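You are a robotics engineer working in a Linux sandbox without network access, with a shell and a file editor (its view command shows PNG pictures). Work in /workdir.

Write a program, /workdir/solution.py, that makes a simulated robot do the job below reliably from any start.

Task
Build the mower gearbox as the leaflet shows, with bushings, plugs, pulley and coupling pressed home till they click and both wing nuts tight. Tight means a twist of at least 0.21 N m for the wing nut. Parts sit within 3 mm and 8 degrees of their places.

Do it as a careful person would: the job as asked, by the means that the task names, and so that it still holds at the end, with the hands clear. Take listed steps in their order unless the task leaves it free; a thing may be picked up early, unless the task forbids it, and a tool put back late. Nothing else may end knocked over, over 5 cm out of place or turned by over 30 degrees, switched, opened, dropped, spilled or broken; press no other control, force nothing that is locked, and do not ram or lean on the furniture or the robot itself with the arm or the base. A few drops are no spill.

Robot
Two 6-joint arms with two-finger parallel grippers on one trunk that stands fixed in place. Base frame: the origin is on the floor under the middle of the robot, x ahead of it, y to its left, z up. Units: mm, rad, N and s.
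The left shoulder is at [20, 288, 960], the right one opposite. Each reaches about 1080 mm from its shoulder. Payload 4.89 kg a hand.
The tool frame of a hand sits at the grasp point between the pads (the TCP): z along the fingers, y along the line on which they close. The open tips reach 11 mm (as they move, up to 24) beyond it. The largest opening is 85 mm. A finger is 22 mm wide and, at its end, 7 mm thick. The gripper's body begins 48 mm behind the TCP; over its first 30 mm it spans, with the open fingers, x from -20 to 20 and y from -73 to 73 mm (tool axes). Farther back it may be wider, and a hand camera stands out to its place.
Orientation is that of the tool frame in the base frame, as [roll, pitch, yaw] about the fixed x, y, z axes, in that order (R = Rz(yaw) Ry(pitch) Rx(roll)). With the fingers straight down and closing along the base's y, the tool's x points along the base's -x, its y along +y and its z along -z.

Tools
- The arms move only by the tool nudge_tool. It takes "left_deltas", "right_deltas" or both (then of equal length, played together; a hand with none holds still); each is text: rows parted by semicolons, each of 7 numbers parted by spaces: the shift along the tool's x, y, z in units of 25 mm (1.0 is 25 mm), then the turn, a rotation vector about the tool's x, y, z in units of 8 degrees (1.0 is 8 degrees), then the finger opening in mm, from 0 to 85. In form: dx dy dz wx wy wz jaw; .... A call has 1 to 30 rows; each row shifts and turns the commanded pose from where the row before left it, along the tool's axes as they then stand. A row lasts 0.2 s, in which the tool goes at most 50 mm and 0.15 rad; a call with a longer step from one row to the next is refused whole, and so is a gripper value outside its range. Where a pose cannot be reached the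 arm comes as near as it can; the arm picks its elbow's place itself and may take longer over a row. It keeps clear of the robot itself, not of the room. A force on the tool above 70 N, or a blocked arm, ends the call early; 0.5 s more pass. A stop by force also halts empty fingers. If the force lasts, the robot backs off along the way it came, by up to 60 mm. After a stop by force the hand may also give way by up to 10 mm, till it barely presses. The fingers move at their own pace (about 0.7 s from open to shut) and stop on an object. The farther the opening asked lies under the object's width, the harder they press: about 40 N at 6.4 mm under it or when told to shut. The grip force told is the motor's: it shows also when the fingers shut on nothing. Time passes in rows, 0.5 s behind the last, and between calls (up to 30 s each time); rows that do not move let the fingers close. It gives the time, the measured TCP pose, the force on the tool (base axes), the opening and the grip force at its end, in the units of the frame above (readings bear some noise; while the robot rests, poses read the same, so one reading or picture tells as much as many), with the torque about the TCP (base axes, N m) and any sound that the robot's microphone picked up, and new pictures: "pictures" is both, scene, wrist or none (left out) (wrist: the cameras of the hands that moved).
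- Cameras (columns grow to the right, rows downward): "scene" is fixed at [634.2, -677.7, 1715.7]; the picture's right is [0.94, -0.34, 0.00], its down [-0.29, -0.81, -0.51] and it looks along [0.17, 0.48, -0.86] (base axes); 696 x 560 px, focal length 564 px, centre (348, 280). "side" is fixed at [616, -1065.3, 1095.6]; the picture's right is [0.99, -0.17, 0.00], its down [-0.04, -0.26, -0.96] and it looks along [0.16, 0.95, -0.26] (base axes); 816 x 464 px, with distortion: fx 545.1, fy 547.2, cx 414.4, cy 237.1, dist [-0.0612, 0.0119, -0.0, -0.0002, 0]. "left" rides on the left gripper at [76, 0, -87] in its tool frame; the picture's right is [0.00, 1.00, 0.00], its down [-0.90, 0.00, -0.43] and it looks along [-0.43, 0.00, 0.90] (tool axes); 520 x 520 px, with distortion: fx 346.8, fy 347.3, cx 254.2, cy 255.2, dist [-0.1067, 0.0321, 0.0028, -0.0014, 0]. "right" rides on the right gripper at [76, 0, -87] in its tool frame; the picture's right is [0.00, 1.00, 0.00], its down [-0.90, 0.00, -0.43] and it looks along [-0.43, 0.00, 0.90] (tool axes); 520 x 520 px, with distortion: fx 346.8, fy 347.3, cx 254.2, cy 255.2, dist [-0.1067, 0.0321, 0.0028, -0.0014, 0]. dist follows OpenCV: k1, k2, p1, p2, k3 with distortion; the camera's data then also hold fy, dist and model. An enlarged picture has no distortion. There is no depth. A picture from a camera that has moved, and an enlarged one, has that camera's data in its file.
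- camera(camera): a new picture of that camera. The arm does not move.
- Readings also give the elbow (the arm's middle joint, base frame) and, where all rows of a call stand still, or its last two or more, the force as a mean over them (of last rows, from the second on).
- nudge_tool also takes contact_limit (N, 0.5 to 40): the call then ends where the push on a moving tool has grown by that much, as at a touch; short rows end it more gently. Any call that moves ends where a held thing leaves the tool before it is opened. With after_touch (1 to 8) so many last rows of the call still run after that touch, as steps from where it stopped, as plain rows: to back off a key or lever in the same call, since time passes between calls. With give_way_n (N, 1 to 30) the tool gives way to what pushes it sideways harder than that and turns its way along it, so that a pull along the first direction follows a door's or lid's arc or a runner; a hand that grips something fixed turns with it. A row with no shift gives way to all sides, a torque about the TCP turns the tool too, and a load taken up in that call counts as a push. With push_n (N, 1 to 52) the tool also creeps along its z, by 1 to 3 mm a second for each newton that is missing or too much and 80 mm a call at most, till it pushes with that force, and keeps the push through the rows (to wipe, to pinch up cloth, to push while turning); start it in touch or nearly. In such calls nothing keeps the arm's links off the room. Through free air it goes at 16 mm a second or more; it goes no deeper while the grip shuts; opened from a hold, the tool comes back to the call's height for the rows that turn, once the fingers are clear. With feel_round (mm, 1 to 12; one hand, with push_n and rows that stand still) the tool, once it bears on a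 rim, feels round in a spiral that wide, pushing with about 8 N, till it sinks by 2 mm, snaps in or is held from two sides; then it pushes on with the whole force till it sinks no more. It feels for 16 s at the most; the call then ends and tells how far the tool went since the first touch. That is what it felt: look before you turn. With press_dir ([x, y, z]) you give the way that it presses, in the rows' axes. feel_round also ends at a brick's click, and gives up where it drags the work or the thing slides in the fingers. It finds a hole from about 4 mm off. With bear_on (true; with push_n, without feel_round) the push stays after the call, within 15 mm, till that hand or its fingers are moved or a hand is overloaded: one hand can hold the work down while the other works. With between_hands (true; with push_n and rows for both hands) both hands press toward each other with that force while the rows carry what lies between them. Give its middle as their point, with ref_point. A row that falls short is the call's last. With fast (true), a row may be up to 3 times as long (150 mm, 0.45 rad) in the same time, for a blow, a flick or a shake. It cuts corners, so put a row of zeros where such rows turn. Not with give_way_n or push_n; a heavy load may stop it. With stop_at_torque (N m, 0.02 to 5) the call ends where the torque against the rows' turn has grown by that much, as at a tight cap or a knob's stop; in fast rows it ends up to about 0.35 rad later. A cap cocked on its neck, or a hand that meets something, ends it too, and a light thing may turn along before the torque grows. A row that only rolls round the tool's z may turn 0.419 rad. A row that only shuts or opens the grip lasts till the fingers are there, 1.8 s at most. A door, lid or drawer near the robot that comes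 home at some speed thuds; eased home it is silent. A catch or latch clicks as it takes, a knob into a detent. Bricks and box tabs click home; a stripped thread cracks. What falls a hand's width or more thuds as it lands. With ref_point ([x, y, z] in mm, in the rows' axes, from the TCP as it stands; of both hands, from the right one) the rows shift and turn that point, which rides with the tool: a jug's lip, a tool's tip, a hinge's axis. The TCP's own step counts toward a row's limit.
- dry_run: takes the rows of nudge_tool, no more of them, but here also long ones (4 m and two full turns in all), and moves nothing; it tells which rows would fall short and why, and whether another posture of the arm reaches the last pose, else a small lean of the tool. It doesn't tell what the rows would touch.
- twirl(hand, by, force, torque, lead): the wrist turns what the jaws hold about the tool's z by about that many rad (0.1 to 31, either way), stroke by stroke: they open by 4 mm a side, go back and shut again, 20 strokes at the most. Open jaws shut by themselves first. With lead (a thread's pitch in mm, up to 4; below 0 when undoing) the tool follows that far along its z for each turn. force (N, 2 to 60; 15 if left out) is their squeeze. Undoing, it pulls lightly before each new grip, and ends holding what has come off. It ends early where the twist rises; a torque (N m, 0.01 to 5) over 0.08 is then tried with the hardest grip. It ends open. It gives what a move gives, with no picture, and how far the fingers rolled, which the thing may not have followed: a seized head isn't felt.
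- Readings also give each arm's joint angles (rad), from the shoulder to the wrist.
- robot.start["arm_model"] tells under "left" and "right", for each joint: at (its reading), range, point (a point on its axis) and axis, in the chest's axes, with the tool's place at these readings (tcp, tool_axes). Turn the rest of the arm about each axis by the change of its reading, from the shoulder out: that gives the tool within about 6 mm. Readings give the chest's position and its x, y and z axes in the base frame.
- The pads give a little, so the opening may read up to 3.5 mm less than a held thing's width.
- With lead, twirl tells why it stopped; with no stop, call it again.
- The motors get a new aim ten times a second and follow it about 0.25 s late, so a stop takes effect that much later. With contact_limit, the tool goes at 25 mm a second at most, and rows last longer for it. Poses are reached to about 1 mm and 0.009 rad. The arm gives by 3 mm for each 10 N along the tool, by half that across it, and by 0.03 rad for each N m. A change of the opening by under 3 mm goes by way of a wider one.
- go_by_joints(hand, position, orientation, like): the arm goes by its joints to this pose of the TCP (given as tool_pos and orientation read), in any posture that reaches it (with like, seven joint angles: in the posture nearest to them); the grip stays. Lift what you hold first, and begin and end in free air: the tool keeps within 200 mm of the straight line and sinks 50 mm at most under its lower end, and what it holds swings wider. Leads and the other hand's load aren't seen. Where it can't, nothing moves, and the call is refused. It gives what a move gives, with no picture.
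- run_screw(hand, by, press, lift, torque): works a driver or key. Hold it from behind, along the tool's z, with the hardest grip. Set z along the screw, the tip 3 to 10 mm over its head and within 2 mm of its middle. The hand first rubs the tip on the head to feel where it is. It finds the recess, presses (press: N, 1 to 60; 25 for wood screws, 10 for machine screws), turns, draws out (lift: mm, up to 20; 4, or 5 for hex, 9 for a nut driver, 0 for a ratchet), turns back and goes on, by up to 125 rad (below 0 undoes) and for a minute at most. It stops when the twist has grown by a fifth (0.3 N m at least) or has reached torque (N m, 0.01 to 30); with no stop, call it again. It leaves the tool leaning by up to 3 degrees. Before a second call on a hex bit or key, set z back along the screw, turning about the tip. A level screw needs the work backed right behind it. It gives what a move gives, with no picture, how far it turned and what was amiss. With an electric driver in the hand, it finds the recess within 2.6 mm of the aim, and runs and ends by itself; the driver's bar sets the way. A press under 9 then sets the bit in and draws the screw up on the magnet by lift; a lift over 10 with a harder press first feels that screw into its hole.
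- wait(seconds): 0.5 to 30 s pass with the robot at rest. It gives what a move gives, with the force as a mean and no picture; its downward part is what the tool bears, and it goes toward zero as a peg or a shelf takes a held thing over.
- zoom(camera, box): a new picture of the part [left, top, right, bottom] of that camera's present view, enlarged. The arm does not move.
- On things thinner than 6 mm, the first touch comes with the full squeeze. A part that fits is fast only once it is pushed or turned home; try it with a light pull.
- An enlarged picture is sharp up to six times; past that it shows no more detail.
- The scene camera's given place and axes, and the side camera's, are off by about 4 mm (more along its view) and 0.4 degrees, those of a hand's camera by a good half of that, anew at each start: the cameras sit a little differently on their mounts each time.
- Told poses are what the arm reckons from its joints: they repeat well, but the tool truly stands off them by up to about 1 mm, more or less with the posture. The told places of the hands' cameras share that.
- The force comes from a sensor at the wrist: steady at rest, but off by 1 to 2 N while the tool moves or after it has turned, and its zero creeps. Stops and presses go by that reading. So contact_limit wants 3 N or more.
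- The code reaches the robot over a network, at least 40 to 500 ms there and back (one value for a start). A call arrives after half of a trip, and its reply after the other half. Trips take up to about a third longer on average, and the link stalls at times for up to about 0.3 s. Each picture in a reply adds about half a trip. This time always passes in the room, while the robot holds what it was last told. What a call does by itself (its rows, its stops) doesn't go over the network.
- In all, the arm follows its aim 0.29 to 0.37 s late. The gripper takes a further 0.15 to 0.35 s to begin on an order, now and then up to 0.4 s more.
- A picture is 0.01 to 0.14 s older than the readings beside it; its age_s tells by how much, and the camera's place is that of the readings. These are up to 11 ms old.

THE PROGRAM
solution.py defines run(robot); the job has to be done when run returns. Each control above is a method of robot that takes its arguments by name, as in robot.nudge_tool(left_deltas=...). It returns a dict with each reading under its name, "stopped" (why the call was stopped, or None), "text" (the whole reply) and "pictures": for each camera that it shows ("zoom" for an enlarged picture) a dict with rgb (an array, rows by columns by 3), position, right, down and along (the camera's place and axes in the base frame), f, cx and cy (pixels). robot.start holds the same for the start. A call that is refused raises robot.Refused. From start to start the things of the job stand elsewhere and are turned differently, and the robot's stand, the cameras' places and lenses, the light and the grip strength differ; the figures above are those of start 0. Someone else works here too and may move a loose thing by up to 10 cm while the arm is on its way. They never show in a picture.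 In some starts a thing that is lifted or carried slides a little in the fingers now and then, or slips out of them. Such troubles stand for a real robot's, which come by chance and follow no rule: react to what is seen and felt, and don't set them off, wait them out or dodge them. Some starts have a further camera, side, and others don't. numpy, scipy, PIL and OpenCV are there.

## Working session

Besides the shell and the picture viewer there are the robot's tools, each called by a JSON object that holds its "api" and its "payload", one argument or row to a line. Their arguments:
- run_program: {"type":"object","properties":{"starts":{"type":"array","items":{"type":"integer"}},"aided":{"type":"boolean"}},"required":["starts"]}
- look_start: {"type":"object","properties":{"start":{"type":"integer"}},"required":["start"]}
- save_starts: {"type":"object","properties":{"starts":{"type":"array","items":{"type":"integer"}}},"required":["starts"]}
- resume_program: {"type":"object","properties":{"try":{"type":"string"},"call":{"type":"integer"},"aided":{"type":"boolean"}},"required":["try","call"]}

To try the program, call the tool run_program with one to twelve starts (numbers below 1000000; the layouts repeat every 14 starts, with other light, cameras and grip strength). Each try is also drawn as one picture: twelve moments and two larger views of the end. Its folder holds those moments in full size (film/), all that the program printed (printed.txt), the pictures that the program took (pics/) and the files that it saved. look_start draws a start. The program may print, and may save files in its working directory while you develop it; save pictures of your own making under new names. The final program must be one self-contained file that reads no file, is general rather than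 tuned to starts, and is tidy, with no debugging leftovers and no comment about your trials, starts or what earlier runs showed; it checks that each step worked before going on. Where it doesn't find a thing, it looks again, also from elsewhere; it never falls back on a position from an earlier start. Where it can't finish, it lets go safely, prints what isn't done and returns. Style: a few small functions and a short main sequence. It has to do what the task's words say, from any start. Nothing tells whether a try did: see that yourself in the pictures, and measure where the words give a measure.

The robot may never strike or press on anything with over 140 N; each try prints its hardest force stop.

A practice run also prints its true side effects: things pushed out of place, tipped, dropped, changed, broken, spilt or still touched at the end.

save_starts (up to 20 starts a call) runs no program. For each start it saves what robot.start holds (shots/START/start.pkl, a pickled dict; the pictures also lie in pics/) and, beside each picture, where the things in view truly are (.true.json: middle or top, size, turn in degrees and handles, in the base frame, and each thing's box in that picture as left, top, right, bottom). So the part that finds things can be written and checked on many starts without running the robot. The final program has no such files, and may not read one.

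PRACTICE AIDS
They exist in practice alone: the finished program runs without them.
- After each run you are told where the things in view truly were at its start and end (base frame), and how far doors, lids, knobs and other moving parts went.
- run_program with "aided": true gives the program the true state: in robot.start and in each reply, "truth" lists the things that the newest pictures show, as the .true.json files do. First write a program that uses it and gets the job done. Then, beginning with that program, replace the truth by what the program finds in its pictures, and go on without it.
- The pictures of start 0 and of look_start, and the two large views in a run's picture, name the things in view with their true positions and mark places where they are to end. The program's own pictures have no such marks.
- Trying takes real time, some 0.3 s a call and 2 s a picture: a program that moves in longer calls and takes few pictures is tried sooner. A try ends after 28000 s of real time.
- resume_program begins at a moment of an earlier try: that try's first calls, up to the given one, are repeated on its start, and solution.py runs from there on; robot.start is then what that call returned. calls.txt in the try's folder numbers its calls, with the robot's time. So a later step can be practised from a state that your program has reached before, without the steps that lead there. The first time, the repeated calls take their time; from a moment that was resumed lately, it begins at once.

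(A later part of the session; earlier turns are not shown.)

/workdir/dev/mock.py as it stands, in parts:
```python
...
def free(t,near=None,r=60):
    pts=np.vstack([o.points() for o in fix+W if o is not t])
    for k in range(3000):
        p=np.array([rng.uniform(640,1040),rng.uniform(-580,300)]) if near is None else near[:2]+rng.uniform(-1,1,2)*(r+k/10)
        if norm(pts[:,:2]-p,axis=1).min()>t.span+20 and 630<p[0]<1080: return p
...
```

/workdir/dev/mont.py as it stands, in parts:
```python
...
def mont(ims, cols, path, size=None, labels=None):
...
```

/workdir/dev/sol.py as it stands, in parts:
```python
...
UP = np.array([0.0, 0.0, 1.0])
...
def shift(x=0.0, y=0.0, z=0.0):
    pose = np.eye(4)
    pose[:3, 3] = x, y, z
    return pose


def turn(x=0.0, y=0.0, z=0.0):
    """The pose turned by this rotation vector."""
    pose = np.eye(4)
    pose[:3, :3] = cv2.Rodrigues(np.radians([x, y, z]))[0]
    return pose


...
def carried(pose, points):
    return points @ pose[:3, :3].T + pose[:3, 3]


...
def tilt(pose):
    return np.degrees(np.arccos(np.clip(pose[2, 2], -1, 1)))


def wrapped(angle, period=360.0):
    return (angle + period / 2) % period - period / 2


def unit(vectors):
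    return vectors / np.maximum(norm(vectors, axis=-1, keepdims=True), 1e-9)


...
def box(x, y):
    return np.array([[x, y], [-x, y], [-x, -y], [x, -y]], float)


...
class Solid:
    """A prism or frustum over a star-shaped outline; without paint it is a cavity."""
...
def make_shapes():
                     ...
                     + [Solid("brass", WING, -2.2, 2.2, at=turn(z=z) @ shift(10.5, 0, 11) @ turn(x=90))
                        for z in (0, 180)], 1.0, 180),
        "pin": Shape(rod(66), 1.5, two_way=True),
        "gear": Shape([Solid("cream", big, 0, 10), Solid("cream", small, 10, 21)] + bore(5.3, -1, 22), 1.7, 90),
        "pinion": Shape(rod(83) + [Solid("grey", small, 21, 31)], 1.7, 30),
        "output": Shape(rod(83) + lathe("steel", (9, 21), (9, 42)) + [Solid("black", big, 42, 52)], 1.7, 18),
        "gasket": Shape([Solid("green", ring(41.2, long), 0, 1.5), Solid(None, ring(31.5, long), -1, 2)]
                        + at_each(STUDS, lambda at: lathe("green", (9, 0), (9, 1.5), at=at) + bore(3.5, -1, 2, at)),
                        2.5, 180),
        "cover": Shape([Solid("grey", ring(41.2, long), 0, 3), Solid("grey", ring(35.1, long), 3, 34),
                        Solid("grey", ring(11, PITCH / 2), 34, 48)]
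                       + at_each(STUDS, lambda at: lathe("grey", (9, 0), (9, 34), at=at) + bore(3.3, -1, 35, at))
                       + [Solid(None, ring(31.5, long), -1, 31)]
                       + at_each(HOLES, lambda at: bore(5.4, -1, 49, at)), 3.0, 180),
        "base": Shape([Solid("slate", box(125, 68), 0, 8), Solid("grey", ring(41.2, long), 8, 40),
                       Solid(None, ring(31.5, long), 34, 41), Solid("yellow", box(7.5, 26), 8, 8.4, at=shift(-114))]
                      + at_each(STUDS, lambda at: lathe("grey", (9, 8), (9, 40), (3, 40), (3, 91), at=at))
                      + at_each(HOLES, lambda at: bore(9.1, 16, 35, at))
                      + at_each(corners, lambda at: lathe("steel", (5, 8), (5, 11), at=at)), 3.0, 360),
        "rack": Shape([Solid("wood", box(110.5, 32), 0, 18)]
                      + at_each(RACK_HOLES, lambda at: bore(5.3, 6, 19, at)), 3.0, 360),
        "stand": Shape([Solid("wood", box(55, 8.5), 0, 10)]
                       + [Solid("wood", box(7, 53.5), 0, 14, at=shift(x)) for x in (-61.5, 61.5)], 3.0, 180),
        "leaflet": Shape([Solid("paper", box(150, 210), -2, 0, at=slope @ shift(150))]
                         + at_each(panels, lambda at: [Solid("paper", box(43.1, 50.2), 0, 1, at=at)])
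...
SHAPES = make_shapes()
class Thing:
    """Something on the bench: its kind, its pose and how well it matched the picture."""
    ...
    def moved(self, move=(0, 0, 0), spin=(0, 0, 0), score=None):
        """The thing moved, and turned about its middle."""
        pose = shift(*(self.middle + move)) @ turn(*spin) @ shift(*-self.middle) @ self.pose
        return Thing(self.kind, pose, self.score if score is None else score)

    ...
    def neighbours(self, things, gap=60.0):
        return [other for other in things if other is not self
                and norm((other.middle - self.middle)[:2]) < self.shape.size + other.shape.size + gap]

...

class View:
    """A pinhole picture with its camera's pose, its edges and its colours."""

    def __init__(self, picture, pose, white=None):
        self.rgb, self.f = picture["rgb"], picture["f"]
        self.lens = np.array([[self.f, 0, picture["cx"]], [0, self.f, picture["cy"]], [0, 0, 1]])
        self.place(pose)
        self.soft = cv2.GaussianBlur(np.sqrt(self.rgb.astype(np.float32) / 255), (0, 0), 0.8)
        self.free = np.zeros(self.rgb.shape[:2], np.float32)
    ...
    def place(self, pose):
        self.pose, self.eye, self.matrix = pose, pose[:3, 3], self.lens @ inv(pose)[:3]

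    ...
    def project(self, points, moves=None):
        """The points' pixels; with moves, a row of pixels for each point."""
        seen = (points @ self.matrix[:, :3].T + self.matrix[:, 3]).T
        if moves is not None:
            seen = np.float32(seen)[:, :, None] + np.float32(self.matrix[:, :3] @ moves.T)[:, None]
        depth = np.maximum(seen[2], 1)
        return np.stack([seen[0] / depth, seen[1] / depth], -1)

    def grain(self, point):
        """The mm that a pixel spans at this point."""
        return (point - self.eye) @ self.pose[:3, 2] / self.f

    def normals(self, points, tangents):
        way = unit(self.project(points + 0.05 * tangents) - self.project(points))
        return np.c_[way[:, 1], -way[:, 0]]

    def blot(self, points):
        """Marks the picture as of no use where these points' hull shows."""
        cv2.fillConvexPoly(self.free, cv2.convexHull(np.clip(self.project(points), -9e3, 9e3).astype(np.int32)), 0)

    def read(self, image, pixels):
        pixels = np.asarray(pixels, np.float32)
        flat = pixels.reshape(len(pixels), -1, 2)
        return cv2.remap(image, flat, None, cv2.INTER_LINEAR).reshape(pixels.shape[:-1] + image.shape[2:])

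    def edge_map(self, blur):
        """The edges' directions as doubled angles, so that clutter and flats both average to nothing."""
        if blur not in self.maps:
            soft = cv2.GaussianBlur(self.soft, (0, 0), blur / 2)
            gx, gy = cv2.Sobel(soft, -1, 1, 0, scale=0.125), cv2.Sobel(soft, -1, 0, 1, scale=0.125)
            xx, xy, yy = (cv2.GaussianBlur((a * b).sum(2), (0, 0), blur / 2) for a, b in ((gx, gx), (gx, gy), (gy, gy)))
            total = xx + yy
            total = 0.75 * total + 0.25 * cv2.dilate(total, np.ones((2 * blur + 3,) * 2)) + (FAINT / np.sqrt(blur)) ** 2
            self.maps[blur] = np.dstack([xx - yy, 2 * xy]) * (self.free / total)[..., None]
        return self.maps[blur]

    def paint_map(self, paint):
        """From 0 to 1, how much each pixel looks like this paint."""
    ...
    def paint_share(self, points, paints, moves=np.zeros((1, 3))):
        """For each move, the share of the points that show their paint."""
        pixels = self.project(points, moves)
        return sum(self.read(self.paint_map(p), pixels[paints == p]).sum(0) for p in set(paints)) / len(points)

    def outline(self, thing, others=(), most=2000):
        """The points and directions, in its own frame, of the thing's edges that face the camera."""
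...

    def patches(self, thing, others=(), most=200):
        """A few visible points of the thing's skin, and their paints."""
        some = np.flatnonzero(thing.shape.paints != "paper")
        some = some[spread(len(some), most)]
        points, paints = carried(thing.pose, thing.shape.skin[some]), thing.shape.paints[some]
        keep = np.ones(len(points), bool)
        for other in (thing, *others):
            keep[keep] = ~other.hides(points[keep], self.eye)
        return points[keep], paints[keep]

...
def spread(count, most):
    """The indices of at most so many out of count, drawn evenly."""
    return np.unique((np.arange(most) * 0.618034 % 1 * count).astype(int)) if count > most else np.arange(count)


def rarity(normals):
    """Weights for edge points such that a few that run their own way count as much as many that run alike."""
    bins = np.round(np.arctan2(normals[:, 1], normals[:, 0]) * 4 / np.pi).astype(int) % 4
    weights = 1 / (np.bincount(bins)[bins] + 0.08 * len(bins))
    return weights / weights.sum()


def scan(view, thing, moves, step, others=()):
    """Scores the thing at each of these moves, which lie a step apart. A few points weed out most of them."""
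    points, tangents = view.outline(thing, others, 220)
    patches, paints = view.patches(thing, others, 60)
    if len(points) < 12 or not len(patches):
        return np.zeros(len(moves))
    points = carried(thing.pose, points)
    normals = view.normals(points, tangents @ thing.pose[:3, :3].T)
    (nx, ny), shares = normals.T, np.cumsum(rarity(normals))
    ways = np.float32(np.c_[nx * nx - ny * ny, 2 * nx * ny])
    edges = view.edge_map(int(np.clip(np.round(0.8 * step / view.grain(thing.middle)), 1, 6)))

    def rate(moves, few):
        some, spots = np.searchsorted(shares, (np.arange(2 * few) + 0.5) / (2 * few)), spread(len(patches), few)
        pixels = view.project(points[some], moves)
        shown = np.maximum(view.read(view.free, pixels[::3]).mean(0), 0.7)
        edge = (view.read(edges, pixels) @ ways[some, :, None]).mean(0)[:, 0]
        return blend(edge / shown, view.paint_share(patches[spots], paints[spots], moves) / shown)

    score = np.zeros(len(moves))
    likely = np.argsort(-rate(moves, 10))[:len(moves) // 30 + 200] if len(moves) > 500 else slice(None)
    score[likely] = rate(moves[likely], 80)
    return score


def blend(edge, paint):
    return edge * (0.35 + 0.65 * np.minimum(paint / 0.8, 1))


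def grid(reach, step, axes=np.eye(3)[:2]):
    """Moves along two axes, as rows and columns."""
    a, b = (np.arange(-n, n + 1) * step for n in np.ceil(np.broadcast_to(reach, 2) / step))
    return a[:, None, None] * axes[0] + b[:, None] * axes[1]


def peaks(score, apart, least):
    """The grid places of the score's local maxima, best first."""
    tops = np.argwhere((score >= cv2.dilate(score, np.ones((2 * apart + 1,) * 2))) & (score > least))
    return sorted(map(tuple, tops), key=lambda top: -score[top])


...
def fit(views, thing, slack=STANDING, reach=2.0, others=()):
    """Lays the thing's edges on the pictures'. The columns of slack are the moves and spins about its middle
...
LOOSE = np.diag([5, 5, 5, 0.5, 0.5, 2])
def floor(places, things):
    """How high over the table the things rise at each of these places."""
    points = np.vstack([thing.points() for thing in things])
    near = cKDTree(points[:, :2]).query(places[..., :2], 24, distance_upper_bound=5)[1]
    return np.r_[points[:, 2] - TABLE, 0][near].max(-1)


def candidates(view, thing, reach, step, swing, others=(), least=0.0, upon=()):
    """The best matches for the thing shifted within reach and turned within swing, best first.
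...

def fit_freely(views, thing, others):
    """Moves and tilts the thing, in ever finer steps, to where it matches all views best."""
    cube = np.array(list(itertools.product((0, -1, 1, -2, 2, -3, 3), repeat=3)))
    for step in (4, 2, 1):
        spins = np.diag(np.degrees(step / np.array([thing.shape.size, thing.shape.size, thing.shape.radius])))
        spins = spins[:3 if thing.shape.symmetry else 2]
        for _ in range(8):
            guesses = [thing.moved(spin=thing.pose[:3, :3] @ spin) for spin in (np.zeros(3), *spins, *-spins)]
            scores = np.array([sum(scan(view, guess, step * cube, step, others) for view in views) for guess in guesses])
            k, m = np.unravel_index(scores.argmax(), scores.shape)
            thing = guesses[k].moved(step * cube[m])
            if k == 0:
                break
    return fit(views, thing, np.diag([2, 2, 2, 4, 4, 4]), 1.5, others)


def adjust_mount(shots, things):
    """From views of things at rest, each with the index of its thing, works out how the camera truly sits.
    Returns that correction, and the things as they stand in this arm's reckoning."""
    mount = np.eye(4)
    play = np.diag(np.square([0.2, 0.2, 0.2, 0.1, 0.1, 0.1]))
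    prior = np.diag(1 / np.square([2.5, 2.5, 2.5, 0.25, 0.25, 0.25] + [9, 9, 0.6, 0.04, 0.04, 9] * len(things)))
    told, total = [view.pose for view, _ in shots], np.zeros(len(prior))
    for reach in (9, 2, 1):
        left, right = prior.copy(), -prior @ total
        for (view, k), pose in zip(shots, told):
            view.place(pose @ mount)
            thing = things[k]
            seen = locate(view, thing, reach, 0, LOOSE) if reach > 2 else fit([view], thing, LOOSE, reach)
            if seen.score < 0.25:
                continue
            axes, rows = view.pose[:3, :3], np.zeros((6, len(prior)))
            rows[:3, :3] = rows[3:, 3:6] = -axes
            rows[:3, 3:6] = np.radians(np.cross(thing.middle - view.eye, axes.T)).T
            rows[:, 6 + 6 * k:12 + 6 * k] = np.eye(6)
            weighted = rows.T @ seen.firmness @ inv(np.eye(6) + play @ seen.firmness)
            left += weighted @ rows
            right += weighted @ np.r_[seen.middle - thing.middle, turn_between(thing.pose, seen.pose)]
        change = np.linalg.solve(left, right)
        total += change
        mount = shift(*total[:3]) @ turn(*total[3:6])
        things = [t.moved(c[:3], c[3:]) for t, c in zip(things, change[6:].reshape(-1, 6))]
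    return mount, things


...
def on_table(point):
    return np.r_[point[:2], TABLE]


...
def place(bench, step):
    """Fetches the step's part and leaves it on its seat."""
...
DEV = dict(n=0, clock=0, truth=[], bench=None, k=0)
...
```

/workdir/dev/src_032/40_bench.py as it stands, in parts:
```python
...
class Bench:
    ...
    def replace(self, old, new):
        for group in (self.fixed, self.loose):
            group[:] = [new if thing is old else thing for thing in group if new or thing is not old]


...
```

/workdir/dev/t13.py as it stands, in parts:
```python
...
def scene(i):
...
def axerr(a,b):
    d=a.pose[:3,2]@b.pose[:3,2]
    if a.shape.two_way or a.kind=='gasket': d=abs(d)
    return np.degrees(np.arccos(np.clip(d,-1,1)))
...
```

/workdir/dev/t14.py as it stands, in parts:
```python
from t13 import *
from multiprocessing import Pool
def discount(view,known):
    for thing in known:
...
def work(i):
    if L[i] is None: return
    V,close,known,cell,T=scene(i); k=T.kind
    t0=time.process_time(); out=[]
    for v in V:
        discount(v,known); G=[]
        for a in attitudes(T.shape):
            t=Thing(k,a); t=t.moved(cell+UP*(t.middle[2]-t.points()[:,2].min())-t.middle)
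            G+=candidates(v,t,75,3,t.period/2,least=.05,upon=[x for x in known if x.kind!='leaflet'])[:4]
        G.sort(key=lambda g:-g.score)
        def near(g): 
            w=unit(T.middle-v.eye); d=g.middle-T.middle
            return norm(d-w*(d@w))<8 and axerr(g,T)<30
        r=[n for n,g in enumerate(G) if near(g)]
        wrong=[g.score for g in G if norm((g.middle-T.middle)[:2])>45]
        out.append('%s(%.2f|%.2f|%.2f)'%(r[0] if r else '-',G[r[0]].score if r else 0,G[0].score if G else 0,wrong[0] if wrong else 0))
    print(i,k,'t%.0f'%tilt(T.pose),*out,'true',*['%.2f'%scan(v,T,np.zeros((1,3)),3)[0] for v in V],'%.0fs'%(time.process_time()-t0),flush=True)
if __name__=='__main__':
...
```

View /workdir/pics/m.png

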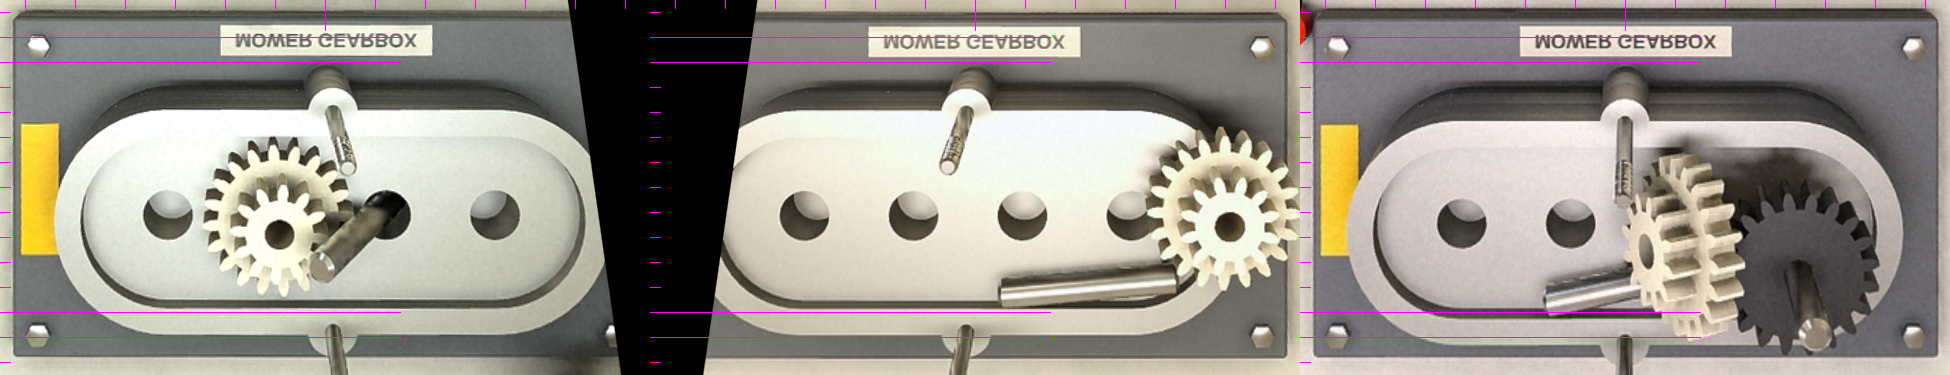

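```bash
cd /workdir/dev; export OMP_NUM_THREADS=1 OPENBLAS_NUM_THREADS=1; python3 - <<'E'
p='src/10_shapes.py'; s=open(p).read()
s=s.replace('''Solid("yellow", box(7.5, 26), 8, 8.4, at=shift(-114))]
''','''Solid("yellow", box(7.5, 26), 8, 8.4, at=shift(-114)),
                       Solid("paper", box(42.3, 6), 8, 8.4, at=shift(0, -58.5))]
''')
open(p,'w').write(s)
E
cat src/[0-9]*.py > sol.py
cat > stray.py <<'E'
from sol import *
BINS=8
def doubled(n): return np.c_[n[:,0]**2-n[:,1]**2,2*n[:,0]*n[:,1]]
def bins_of(n): return np.round(np.arctan2(n[:,1],n[:,0])*BINS/np.pi).astype(int)%BINS
def sobel(im): return [cv2.Sobel(im,-1,a,1-a,scale=.125) for a in (1,0)]
class Strays:
    """The sharp edges of a view that no known thing accounts for."""
    def __init__(self,view,known,grain):
        self.view,self.grain=view,grain
        gx,gy=sobel(view.soft); ch=(gx*gx+gy*gy).argmax(2)[...,None]
        gx,gy=(np.take_along_axis(g,ch,2)[...,0] for g in (gx,gy))
        sharp=np.sqrt(sum((g*g).sum(2) for g in sobel(view.soft-cv2.GaussianBlur(view.soft,(0,0),2.5))))
        level=0.004+2*np.median(sharp)
        thin=cv2.Canny(np.int16(gx*1e4),np.int16(gy*1e4),level*1e4,1.6*level*1e4,L2gradient=True)>0
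        marks=[np.full((1,4),1e4)]
        for thing in known:
            if not view.read(view.free,view.project(thing.points()[spread(len(thing.shape.hull),300)])).any(): continue
            others=thing.neighbours(known,0)
            if thing.kind in('rack','leaflet','stand'): thing=fit([view],thing,LOOSE,5,others)
            p,t=view.outline(thing,others,4000); p=carried(thing.pose,p)
            if len(p): marks.append(np.c_[view.project(p)*grain,3*doubled(view.normals(p,t@thing.pose[:3,:3].T))])
            for s in thing.shape.solids:
                if s.paint=='paper': view.blot(carried(thing.pose,s.foot+0))
        v,u=np.nonzero(thin&(sharp>level)&(cv2.erode(view.free,np.ones((7,7)))>0))
        n=unit(np.c_[gx[v,u],gy[v,u]])
        far=cKDTree(np.vstack(marks)).query(np.c_[u*grain,v*grain,3*doubled(n)])[0]>3.2
        u,v,n=u[far],v[far],n[far]; self.pts=(u,v)
        ang=np.arctan2(n[:,1],n[:,0])*BINS/np.pi
        D=[]
        for b in range(BINS):
            m=np.ones(thin.shape,np.uint8); k=np.abs(wrapped(ang-b,BINS))<.9; m[v[k],u[k]]=0
            D.append(cv2.distanceTransform(m,cv2.DIST_L2,3)*grain)
        self.D=np.array(D); self.maps={}
    def map(self,step):
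        if step not in self.maps:
            m=np.exp(-(np.minimum(self.D,30)/(0.6*step+0.4))**2)
            self.maps[step]=np.vstack(m-CL*m.mean(0)).astype(np.float32)/(1-CL*.25)
        return self.maps[step]
CL=0.5
def cscan(S,thing,moves,step):
    view=S.view
    points,tangents=view.outline(thing,(),220); patches,paints=view.patches(thing,(),60)
    if len(points)<12 or not len(patches): return np.zeros(len(moves))
    points=carried(thing.pose,points); normals=view.normals(points,tangents@thing.pose[:3,:3].T)
    shares=np.cumsum(rarity(normals)); h=view.free.shape[0]; off=bins_of(normals)*h; M=S.map(step)
    def rate(moves,few):
        some,spots=np.searchsorted(shares,(np.arange(2*few)+.5)/(2*few)),spread(len(patches),few)
        px=view.project(points[some],moves); px[...,1]=np.clip(px[...,1],0,h-1)+off[some,None]
        return blend(view.read(M,px).mean(0),view.paint_share(patches[spots],paints[spots],moves))
    score=np.zeros(len(moves))
    likely=np.argsort(-rate(moves,10))[:len(moves)//30+200] if len(moves)>500 else slice(None)
    score[likely]=rate(moves[likely],60)
    return score
def ccand(S,thing,reach,step,swing,least=0.,upon=()):
    count=max(1,round(np.radians(swing)*thing.span/step))
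    turns=[thing.moved(spin=UP*yaw) for yaw in (np.arange(count)-(count-1)/2)*2*swing/count]
    moves=grid(reach,step)
    if upon: moves[...,2]=floor(thing.middle+moves,upon)
    scores=np.stack([cscan(S,t,moves.reshape(-1,3),step).reshape(moves.shape[:2]) for t in turns])
    best,which=scores.max(0),scores.argmax(0)
    return [turns[which[top]].moved(moves[top],score=best[top]) for top in peaks(best,3,least)]
E
python3 - <<'E'
s=open('/workdir/dev/t14.py').read()
s=s.replace("from multiprocessing","from stray import *\nfrom multiprocessing").replace("discount(v,known); G=[]","S=Strays(v,known,v.grain(cell)); G=[]; tr.append(cscan(S,T,np.zeros((1,3)),3)[0])").replace("out=[]","out=[]; tr=[]").replace("candidates(v,t","ccand(S,t").replace("['%.2f'%scan(v,T,np.zeros((1,3)),3)[0] for v in V]","['%.2f'%x for x in tr]")
open('/workdir/dev/t17.py','w').write(s)
E
cat > t15.py <<'E'
from t17 import *
ims=[];lab=[]
for i in map(int,sys.argv[1:]):
    V,close,known,cell,T=scene(i); v=V[i%len(V)]; S=Strays(v,known,v.grain(cell))
    im=(v.rgb*.5).astype(np.uint8); im[S.pts[1],S.pts[0]]=(255,255,0)
    u=v.project(T.middle).astype(int); cv2.circle(im,(int(u[0]),int(u[1])),75,(0,160,0),1)
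    ims.append(im[::-1,::-1].copy()); lab.append('%d %s'%(i,T.kind))
mont(ims,4,'/workdir/pics/m.png',480,lab)
E
python3 t15.py 12 27 41 25 58 18 35 37 43 28 36 52
```

```text
(no output)
```

View /workdir/pics/m.png

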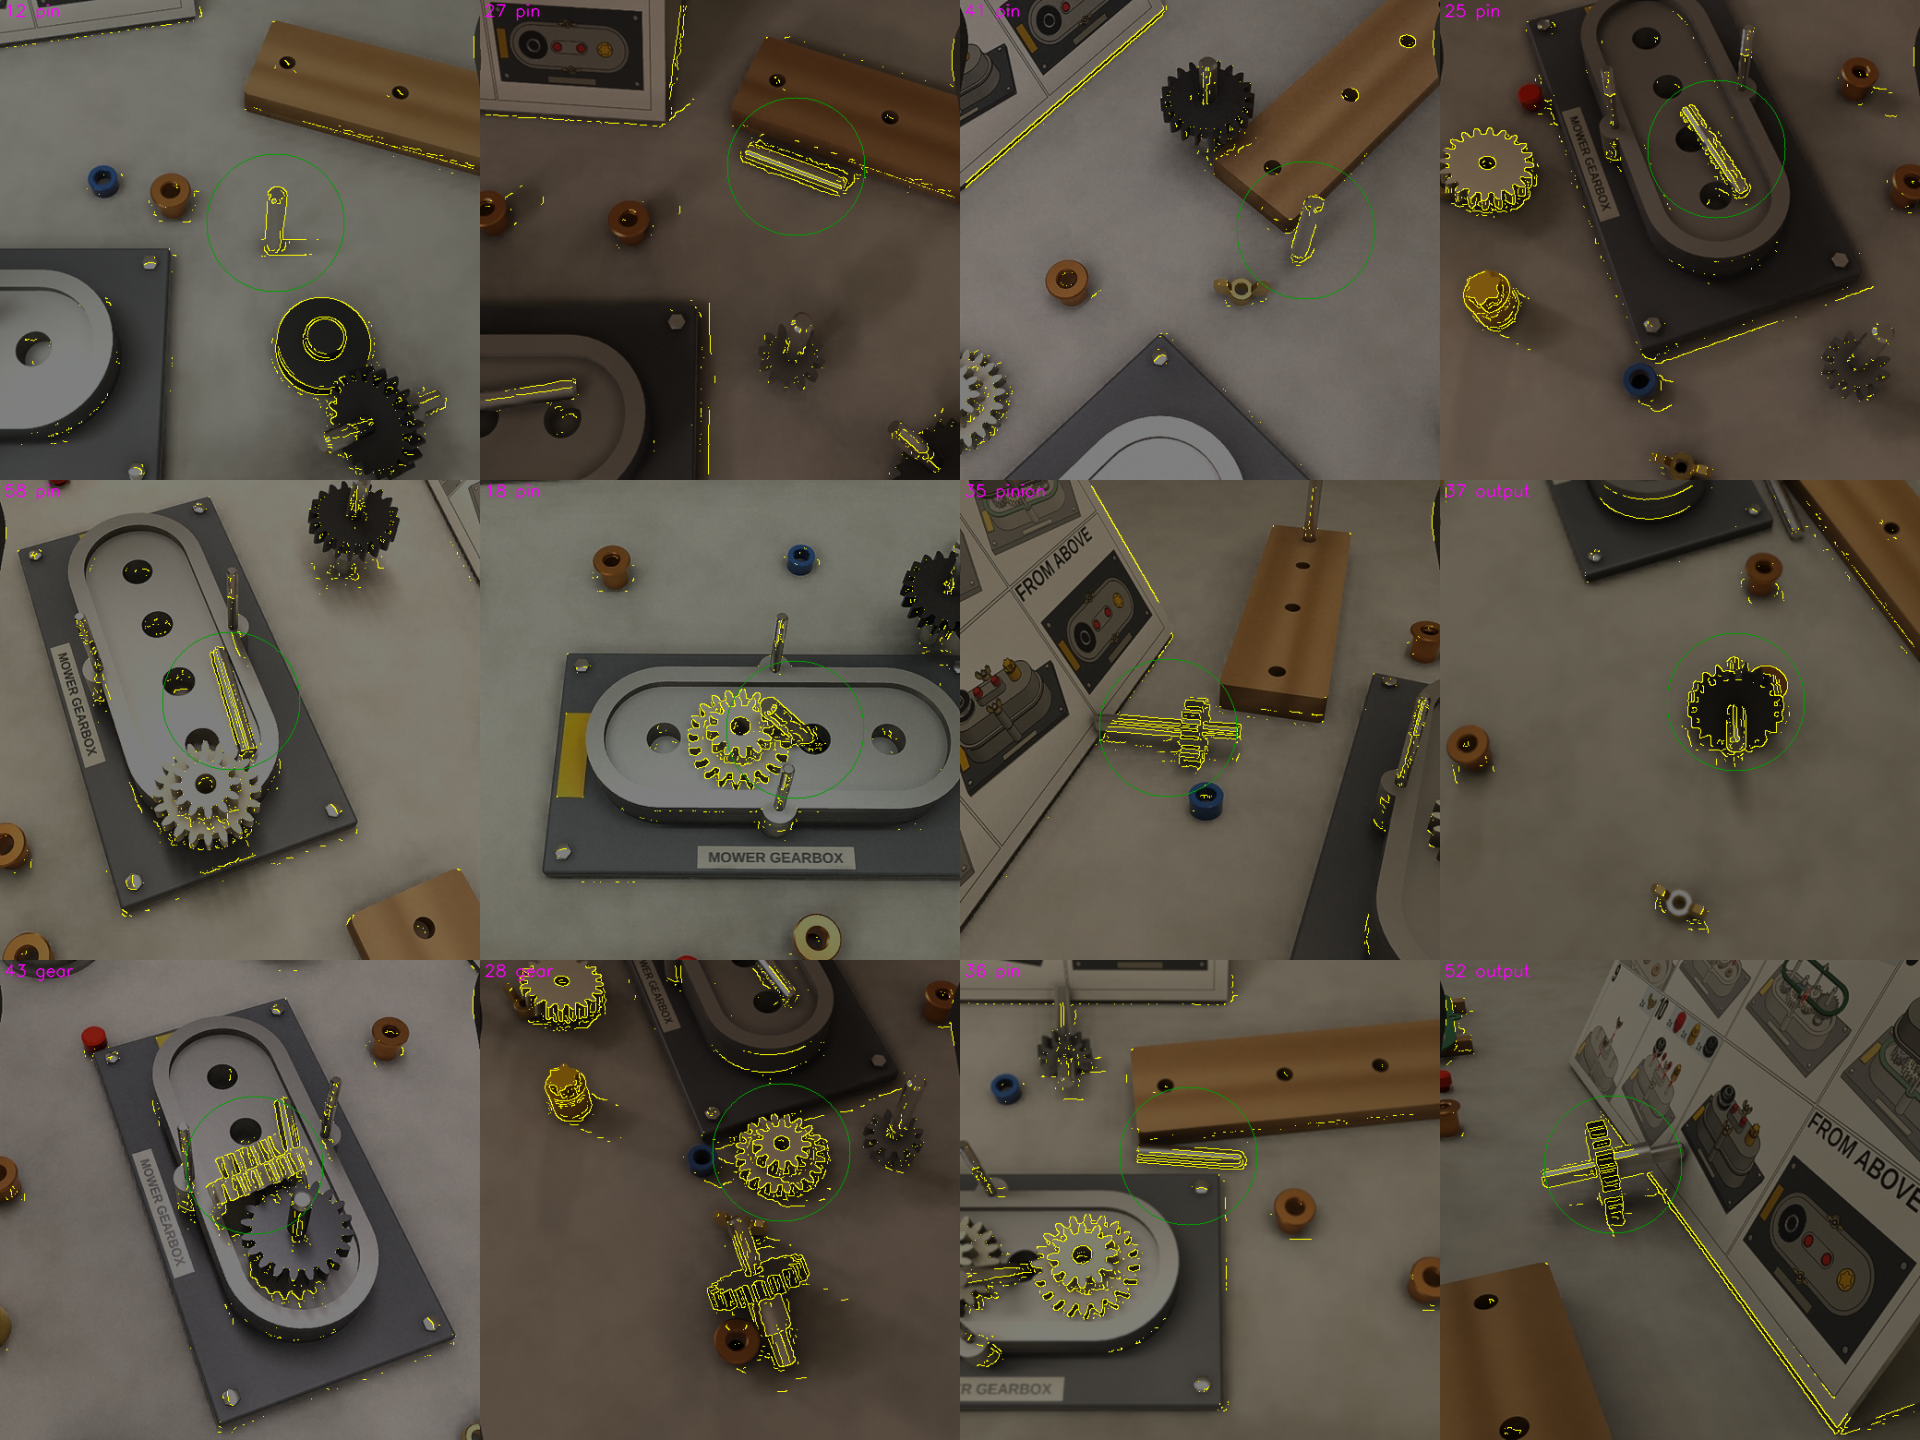

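```bash
cd /workdir/dev; export OMP_NUM_THREADS=1 OPENBLAS_NUM_THREADS=1; time python3 t17.py pin pinion output gear | sort -k2,2 -k1,1n | sed 's/0\././g'
```

```text
1 gear t7 2(.42|.44|.31) 0(.50|.50|.21) 1(.46|.47|.19) true .60 .63 .63 11s
5 gear t0 1(.39|.40|.00) 1(.47|.47|.36) 0(.42|.42|.39) true .56 .60 .56 10s
8 gear t0 0(.42|.42|.27) 1(.44|.50|.23) 1(.47|.57|.14) true .60 .60 .68 10s
13 gear t0 0(.57|.57|.31) 0(.56|.56|.25) 0(.56|.56|.23) true .64 .60 .60 10s
17 gear t0 0(.60|.60|.15) 0(.59|.59|.15) 0(.60|.60|.18) true .63 .60 .58 12s
28 gear t0 1(.45|.46|.29) 0(.47|.47|.41) 0(.49|.49|.36) true .57 .60 .56 12s
34 gear t0 1(.48|.50|.50) 4(.43|.48|.48) 0(.51|.51|.47) true .56 .56 .60 13s
43 gear t62 3(.42|.46|.16) 0(.54|.54|.27) 0(.41|.41|.00) true .54 .60 .56 11s
44 gear t180 0(.48|.48|.39) 2(.44|.50|.49) 6(.39|.46|.45) true .62 .67 .58 10s
49 gear t0 1(.47|.49|.19) 1(.43|.46|.25) 1(.43|.46|.17) true .58 .62 .59 12s
50 gear t0 0(.48|.48|.22) 1(.47|.49|.19) 1(.49|.50|.23) true .64 .64 .60 12s
56 gear t0 1(.53|.55|.20) 0(.52|.52|.21) 1(.46|.58|.19) true .62 .58 .60 12s
61 gear t0 9(.41|.45|.44) 5(.41|.45|.41) 1(.46|.47|.41) true .52 .60 .57 14s
2 output t38 0(.34|.34|.25) 0(.42|.42|.19) 0(.45|.45|.33) true .57 .51 .57 13s
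10 output t62 0(.43|.43|.18) 0(.51|.51|.18) 0(.39|.39|.26) true .55 .60 .58 14s
19 output t93 2(.40|.42|.32) 0(.44|.44|.32) 0(.56|.56|.28) true .58 .54 .58 16s
26 output t61 0(.57|.57|.18) 0(.68|.68|.21) 0(.41|.41|.16) true .66 .72 .57 12s
37 output t62 0(.42|.42|.12) 0(.37|.37|.14) 0(.55|.55|.13) true .51 .48 .64 16s
42 output t0 1(.36|.39|.17) 0(.36|.36|.21) 0(.41|.41|.25) true .55 .58 .61 14s
52 output t95 2(.36|.38|.14) 1(.37|.40|.31) 0(.43|.43|.21) true .47 .42 .56 12s
60 output t62 0(.53|.53|.27) 0(.46|.46|.30) true .57 .53 11s
0 pin t90 0(.66|.66|.28) 0(.54|.54|.31) 0(.58|.58|.30) true .68 .55 .63 7s
4 pin t90 1(.56|.63|.53) 6(.51|.60|.60) 0(.60|.60|.56) true .60 .57 .66 5s
9 pin t30 0(.59|.59|.30) 2(.40|.51|.35) 1(.51|.52|.33) true .45 .36 .47 5s
12 pin t0 0(.59|.59|.35) 0(.61|.61|.37) 1(.63|.64|.39) true .72 .62 .77 6s
18 pin t31 7(.48|.66|.50) -(.00|.59|.48) -(.00|.60|.45) true .50 .35 .48 6s
21 pin t30 -(.00|.62|.52) 16(.39|.51|.50) -(.00|.54|.54) true .58 .53 .48 6s
25 pin t92 1(.45|.46|.33) 1(.52|.53|.40) 0(.54|.54|.34) true .63 .43 .51 6s
27 pin t91 0(.67|.67|.34) 0(.61|.61|.36) 0(.64|.64|.32) true .62 .60 .59 5s
33 pin t30 -(.00|.61|.46) -(.00|.62|.59) -(.00|.57|.44) true .57 .44 .48 6s
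36 pin t90 0(.59|.59|.59) 1(.59|.61|.61) 0(.66|.66|.46) true .52 .58 .50 7s
40 pin t90 2(.49|.55|.36) 2(.51|.56|.38) true .73 .63 5s
41 pin t0 0(.60|.60|.31) 0(.51|.51|.40) 0(.51|.51|.34) true .64 .67 .57 6s
48 pin t31 4(.44|.53|.29) 0(.60|.60|.40) -(.00|.45|.18) true .62 .47 .52 5s
53 pin t90 1(.55|.56|.56) 0(.61|.61|.54) 0(.60|.60|.52) true .66 .68 .59 6s
57 pin t91 0(.64|.64|.26) 1(.53|.54|.47) 1(.55|.57|.26) true .73 .54 .57 6s
58 pin t90 4(.29|.33|.33) 2(.45|.50|.34) 1(.50|.53|.39) true .51 .47 .51 7s
20 pinion t86 -(.00|.50|.41) 11(.41|.45|.11) -(.00|.44|.25) true .53 .58 .50 14s
35 pinion t95 0(.45|.45|.30) 0(.51|.51|.40) 0(.61|.61|.35) true .55 .51 .56 14s
45 pinion t142 0(.43|.43|.30) 1(.36|.38|.31) 0(.49|.49|.38) true .57 .49 .50 10s
51 pinion t104 0(.50|.50|.21) 0(.60|.60|.37) 0(.59|.59|.30) true .57 .67 .63 11s
59 pinion t103 0(.54|.54|.23) 0(.54|.54|.30) 7(.20|.29|.23) true .49 .56 .13 15s
real	3m38.606s
user	6m45.529s
sys	0m11.877s
```

```bash
cd /workdir/dev; export OMP_NUM_THREADS=1 OPENBLAS_NUM_THREADS=1; python3 - <<'E'
p='src/20_vision.py'; s=open(p).read()
a=s.index('def fit_freely'); b=s.index('def adjust_mount')
s=s[:a]+s[b:]
s=s.replace('''            gx, gy = cv2.Sobel(soft, -1, 1, 0, scale=0.125), cv2.Sobel(soft, -1, 0, 1, scale=0.125)
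''','''            gx, gy = slopes(soft)
''').replace('''            soft = cv2.GaussianBlur(self.soft, (0, 0), blur / 2)
            gx, gy = slopes(soft)
''','''            gx, gy = slopes(cv2.GaussianBlur(self.soft, (0, 0), blur / 2))
''')
s=s.replace('''class View:''','''def slopes(image):
    return np.array([cv2.Sobel(image, -1, dx, 1 - dx, scale=0.125) for dx in (1, 0)])


def doubled(normals):
    """Directions at twice their angle, so that opposite ones are the same."""
    x, y = normals.T
    return np.c_[x * x - y * y, 2 * x * y]


class View:''')
s=s.replace('''    (nx, ny), shares = normals.T, np.cumsum(rarity(normals))
    ways = np.float32(np.c_[nx * nx - ny * ny, 2 * nx * ny])
''','''    ways, shares = np.float32(doubled(normals)), np.cumsum(rarity(normals))
''')
open(p,'w').write(s)
E
cat > src/25_fallen.py <<'E'


# ---------------------------------------------------------------- things that lie any way

SECTORS = 8


def sector(normals):
    return np.arctan2(normals[:, 1], normals[:, 0]) * SECTORS / np.pi


def sharp_edges(view, paints):
    """The pixels and normals of the edges by these paints that are too sharp for shadows."""
    steep = slopes(view.soft)
    steep = np.take_along_axis(steep, norm(steep, axis=0).argmax(2)[None, ..., None], 3)[..., 0]
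    fine = norm(norm(slopes(view.soft - cv2.GaussianBlur(view.soft, (0, 0), 2.5)), axis=0), axis=2)
    least = 0.004 + 2 * np.median(fine)
    thin = cv2.Canny(*np.int16(1e4 * steep), 1e4 * least, 1.6e4 * least, L2gradient=True)
    painted = cv2.dilate(np.max([view.paint_map(paint) for paint in paints], axis=0), np.ones((9, 9)))
    rows, columns = np.nonzero((thin > 0) & (fine > least) & (painted > 0.4) & (cv2.erode(view.free, np.ones((7, 7))) > 0))
    return np.c_[columns, rows], unit(steep[:, rows, columns].T)


class Strays:
    """The edges in a view that no known thing accounts for and that a part of this kind could."""

    def __init__(self, view, kind, known, place):
        self.view, grain, marks = view, view.grain(place), [np.full((1, 4), 1e4)]
        for thing in known:
            if view.read(view.free, view.project(thing.points()[::7])).any():
                others = thing.neighbours(known, 0)
                thing = fit([view], thing, LOOSE, 5, others) if thing.shape.size > 50 else thing
                points, normals = view.edges_of(thing, others, 4000)
                marks.append(np.c_[grain * view.project(points), 3 * doubled(normals)])
                for print_on in (solid for solid in thing.shape.solids if solid.paint == "paper"):
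                    view.blot(carried(thing.pose, print_on.foot))
        pixels, normals = sharp_edges(view, set(SHAPES[kind].paints))
        stray = cKDTree(np.vstack(marks)).query(np.c_[grain * pixels, 3 * doubled(normals)])[0] > 3.2
        blank = np.ones((SECTORS, *view.free.shape), np.uint8)
        for k in range(SECTORS):
            columns, rows = pixels[stray & (np.abs(wrapped(sector(normals) - k, SECTORS)) < 0.9)].T
            blank[k, rows, columns] = 0
        self.gaps = np.minimum([grain * cv2.distanceTransform(sheet, cv2.DIST_L2, 3) for sheet in blank], 200).astype(np.float32)
        self.maps = {}

    def within(self, points, reach):
        """Which points show within reach of a stray edge."""
        return self.view.read(np.float32(self.gaps.min(0) < reach), self.view.project(points)) > 0.5

    def rater(self, thing, step):
        """A function that tells for some moves, from so many points, how well the thing's edges meet stray ones."""
        if step not in self.maps:
            near = np.exp(-(self.gaps / (0.6 * step + 0.4)) ** 2)
            self.maps[step] = np.vstack(near - 0.5 * near.mean(0)).astype(np.float32) / 0.875
        points, normals = self.view.edges_of(thing, (), 220)
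        shares, height = np.cumsum(rarity(normals)), len(self.view.free)
        sheets = np.round(sector(normals)) % SECTORS * height

        def rate(moves, count):
            some = np.searchsorted(shares, (np.arange(count) + 0.5) / count)
            pixels = self.view.project(points[some], moves)
            pixels[..., 1] = np.clip(pixels[..., 1], 0, height - 1) + sheets[some, None]
            return self.view.read(self.maps[step], pixels).mean(0)

        return rate


def attitudes(shape, apart=13):
    """Turns, about so many degrees apart, that show the shape in every way that it can lie."""
    top = 90 if shape.two_way else 180
    rolls = np.arange(0, 180, 1.2 * apart) if shape.symmetry == 180 else [0]
    return [turn(z=yaw) @ turn(y=tip) @ turn(z=roll - yaw) for tip in np.linspace(0, top, round(top / apart) + 1)
            for yaw in np.linspace(0, 360, max(1, round(360 * np.sin(np.radians(tip)) / apart)), endpoint=False) for roll in rolls]


def best_move(strays, thing, moves, step):
    """The thing at that move at which it meets the stray edges of all views best."""
    raters = [stray.rater(thing, step) for stray in strays]
    for count, keep in ((8, 400), (30, 40), (120, 1)):
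        if len(moves) > keep:
            scores = np.mean([rate(moves, count) for rate in raters], axis=0)
            moves = moves[np.argsort(-scores)[:keep]]
    return thing.moved(moves[0], score=scores.max())


def climb(strays, thing, step):
    """Moves and turns the thing step by step as long as it meets the stray edges better."""
    shape, cube = thing.shape, np.array(list(itertools.product((0, -1, 1, -2, 2), repeat=3)))
    spins = np.diag(np.degrees(1.5 * step / np.array([shape.size, shape.size, shape.radius])))[:3 if shape.symmetry else 2]
    thing = best_move(strays, thing, step * cube, step)
    for _ in range(8):
        turned = [best_move(strays, thing.moved(spin=thing.pose[:3, :3] @ spin), step * cube, step) for spin in (*spins, *-spins)]
        if best_of(turned).score <= thing.score:
            break
        thing = best_of(turned)
    return thing


def best_of(things):
    return max(things, key=lambda thing: thing.score)


def any_way(views, kind, place, reach, known):
    """The part that lies, tilted and turned any way, round the place. Its score tells how well it meets
    the stray edges. From a single view its height is a guess."""
    shape = SHAPES[kind]
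    step = max(shape.size / 12, 1.6)
    strays = [Strays(view, kind, known, place) for view in views]
    heights = np.arange(0, 100, step) if len(views) > 1 else np.array([15])
    middles = on_table(place) + grid(reach, step)[:, :, None] + heights[:, None] * UP
    votes = sum(stray.within(middles, 3 + 0.45 * shape.radius) for stray in strays)
    moves = np.concatenate([middles[votes == count] for count in range(len(views), len(views) // 2, -1)])[:12000] - place
    if len(moves) < 2:
        return Thing(kind, shift(*place), 0.0)
    centred = shift(z=-shape.height / 2)
    guesses = [best_move(strays, Thing(kind, shift(*place) @ attitude @ centred), moves, step) for attitude in attitudes(shape)]
    for keep, finer in ((8, 1.5), (4, 2.5), (2, 4)):
        guesses.sort(key=lambda guess: -guess.score)
        guesses = [climb(strays, guess, max(step / finer, 0.8)) for guess in guesses[:keep]]
    DEV["moves"] = (votes == 3).sum(), (votes >= 2).sum()  # dev
    return best_of(guesses)
E
python3 - <<'E'
p='/workdir/dev/src/20_vision.py'; s=open(p).read()
s=s.replace('''    def patches(self''','''    def edges_of(self, thing, others, most):
        """The outline's points in the base frame, and their normals in the picture."""
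        points, tangents = self.outline(thing, others, most)
        points = carried(thing.pose, points)
        return points, self.normals(points, tangents @ thing.pose[:3, :3].T)

    def patches(self''')
s=s.replace('''    points, tangents = view.outline(thing, others, 220)
''','''    points, normals = view.edges_of(thing, others, 220)
''').replace('''    points = carried(thing.pose, points)
    normals = view.normals(points, tangents @ thing.pose[:3, :3].T)
    ways,''','''    ways,''')
open(p,'w').write(s)
p='/workdir/dev/src/10_shapes.py'; s=open(p).read()
s=s.replace("                        2.5, 180),","                        2.5, 180, two_way=True),")
open(p,'w').write(s)
E
cat src/[0-9]*.py > sol.py
cat > t18.py <<'E'
from t13 import *
from multiprocessing import Pool
def work(i):
    if L[i] is None: return
    V,close,known,cell,T=scene(i); k=T.kind
    t0=time.process_time()
    g=any_way(V,k,cell,220 if T.shape.size>50 else 130,known)
    f=fit(V,g,np.diag([1.5,1.5,1.5,3,3,3]),1.5,g.neighbours(known,0))
    e=lambda g:'%.1fmm %.0fdeg'%(norm(g.middle-T.middle),axerr(g,T))
    print(i,k,'t%.0f'%tilt(T.pose),'s%.2f'%g.score,e(g),'fit %.2f'%f.score,e(f),*DEV['moves'],'%.0fs'%(time.process_time()-t0),'BAD' if norm(f.middle-T.middle)>3 or axerr(f,T)>6 else '',flush=True)
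if __name__=='__main__':
    Pool(2).map(work,[i for i,c in enumerate(C) if c['kind'] in sys.argv[1:] or str(i) in sys.argv[1:]],1)
E
time python3 t18.py pin pinion output gear | sort -k2,2 -k1,1n | paste - -
```

```text
multiprocessing.pool.RemoteTraceback: 
"""
Traceback (most recent call last):
  File "/workdir/dev/t18.py", line 7, in work
    g=any_way(V,k,cell,220 if T.shape.size>50 else 130,known)
  File "/workdir/dev/sol.py", line 790, in any_way
    moves = np.concatenate([middles[votes == count] for count in range(len(views), len(views) // 2, -1)])[:12000] - place
                            ~~~~~~~^^^^^^^^^^^^^^^^
IndexError: boolean index did not match indexed array along axis 0; size of axis is 97 but size of corresponding boolean axis is 37
"""

The above exception was the direct cause of the following exception:

Traceback (most recent call last):
  File "/workdir/dev/t18.py", line 12, in <module>
    Pool(2).map(work,[i for i,c in enumerate(C) if c['kind'] in sys.argv[1:] or str(i) in sys.argv[1:]],1)
    ~~~~~~~~~~~^^^^^^^^^^^^^^^^^^^^^^^^^^^^^^^^^^^^^^^^^^^^^^^^^^^^^^^^^^^^^^^^^^^^^^^^^^^^^^^^^^^^^^^^^^^
IndexError: boolean index did not match indexed array along axis 0; size of axis is 97 but size of corresponding boolean axis is 37

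real	0m35.596s
user	1m0.601s
sys	0m6.952s
```

```bash
cd /workdir/dev; export OMP_NUM_THREADS=1 OPENBLAS_NUM_THREADS=1; sed -i 's/        seen = (points @ self.matrix\[:, :3\].T + self.matrix\[:, 3\]).T/        seen = np.moveaxis(points @ self.matrix[:, :3].T + self.matrix[:, 3], -1, 0)/' src/20_vision.py; cat src/[0-9]*.py > sol.py; time python3 t18.py pin pinion output gear | sort -k2,2 -k1,1n | paste - -
```

```text
1 gear t7 s0.08 74.7mm 92deg fit 0.16 73.8mm 94deg 88479 197723 9s BAD	5 gear t0 s0.16 40.9mm 121deg fit 0.13 41.3mm 120deg 140392 212826 12s BAD
8 gear t0 s0.12 61.3mm 64deg fit 0.16 61.2mm 64deg 82251 175758 11s BAD	13 gear t0 s0.21 14.3mm 115deg fit 0.17 14.1mm 115deg 99289 207786 10s BAD
17 gear t0 s0.12 36.3mm 110deg fit 0.16 36.2mm 109deg 73443 149432 12s BAD	28 gear t0 s0.12 119.3mm 71deg fit 0.20 119.7mm 70deg 122892 202617 12s BAD
34 gear t0 s0.10 65.8mm 93deg fit 0.14 65.3mm 94deg 104764 169763 11s BAD	43 gear t62 s0.13 38.6mm 166deg fit 0.21 38.0mm 167deg 101005 180032 10s BAD
44 gear t180 s0.09 71.3mm 106deg fit 0.11 70.9mm 106deg 111072 185479 11s BAD	49 gear t0 s0.05 158.0mm 85deg fit 0.11 158.2mm 86deg 105656 184785 10s BAD
50 gear t0 s0.05 128.9mm 87deg fit 0.10 129.1mm 89deg 109779 188223 9s BAD	56 gear t0 s0.12 33.5mm 112deg fit 0.17 33.5mm 112deg 67849 144378 9s BAD
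61 gear t0 s0.15 34.7mm 119deg fit 0.17 34.7mm 118deg 110748 194115 8s BAD	2 output t38 s0.13 48.9mm 82deg fit 0.38 48.6mm 81deg 44892 77999 11s BAD
10 output t62 s0.17 11.4mm 86deg fit 0.21 11.8mm 87deg 29190 57360 12s BAD	19 output t93 s0.47 0.3mm 3deg fit 0.48 0.4mm 1deg 23444 52738 14s 
26 output t61 s0.51 0.8mm 1deg fit 0.57 0.1mm 0deg 24728 46194 16s 	37 output t62 s0.44 0.2mm 1deg fit 0.43 0.2mm 0deg 18236 46783 12s 
42 output t0 s0.12 17.4mm 102deg fit 0.14 17.0mm 102deg 40726 73955 9s BAD	52 output t95 s0.42 0.7mm 2deg fit 0.53 0.2mm 0deg 15747 30895 11s 
60 output t62 s0.49 0.6mm 0deg fit 0.53 0.8mm 0deg 0 24233 6s 	0 pin t90 s0.46 1.5mm 5deg fit 0.50 0.9mm 3deg 13590 42419 5s 
4 pin t90 s0.48 1.7mm 7deg fit 0.47 2.6mm 4deg 13903 41496 5s 	9 pin t30 s0.34 0.6mm 1deg fit 0.63 0.2mm 0deg 12714 34233 7s 
12 pin t0 s0.57 0.6mm 0deg fit 0.64 0.1mm 0deg 8890 36794 8s 	18 pin t31 s0.38 36.0mm 30deg fit 0.45 36.0mm 30deg 14809 33662 6s BAD
21 pin t30 s0.42 1.3mm 2deg fit 0.65 0.1mm 0deg 19380 47042 9s 	25 pin t92 s0.45 2.0mm 4deg fit 0.50 2.1mm 3deg 15597 48184 8s 
27 pin t91 s0.48 0.9mm 3deg fit 0.52 1.0mm 3deg 11131 40726 8s 	33 pin t30 s0.40 46.1mm 35deg fit 0.41 45.8mm 35deg 14937 32411 7s BAD
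36 pin t90 s0.36 98.5mm 86deg fit 0.46 97.9mm 86deg 21939 50933 6s BAD	40 pin t90 s0.57 1.0mm 0deg fit 0.69 0.2mm 0deg 0 17542 4s 
41 pin t0 s0.46 0.6mm 0deg fit 0.54 0.7mm 0deg 10327 36788 6s 	48 pin t31 s0.50 4.9mm 7deg fit 0.66 4.7mm 8deg 7230 27216 7s BAD
53 pin t90 s0.52 0.6mm 0deg fit 0.61 0.4mm 0deg 16695 40585 6s 	57 pin t91 s0.48 0.5mm 1deg fit 0.54 0.2mm 1deg 4304 15238 6s 
58 pin t90 s0.35 1.8mm 1deg fit 0.56 2.3mm 1deg 16774 46760 7s 	20 pinion t86 s0.39 0.5mm 2deg fit 0.47 0.2mm 0deg 18689 37048 14s 
35 pinion t95 s0.39 0.6mm 1deg fit 0.52 0.1mm 0deg 8247 26024 14s 	45 pinion t142 s0.40 1.1mm 1deg fit 0.48 0.4mm 0deg 28345 57323 10s 
51 pinion t104 s0.53 0.2mm 1deg fit 0.54 0.2mm 0deg 14533 43694 10s 	59 pinion t103 s0.30 2.7mm 4deg fit 0.40 2.5mm 4deg 15578 42229 9s 
real	3m21.198s
user	5m52.847s
sys	0m35.259s
```

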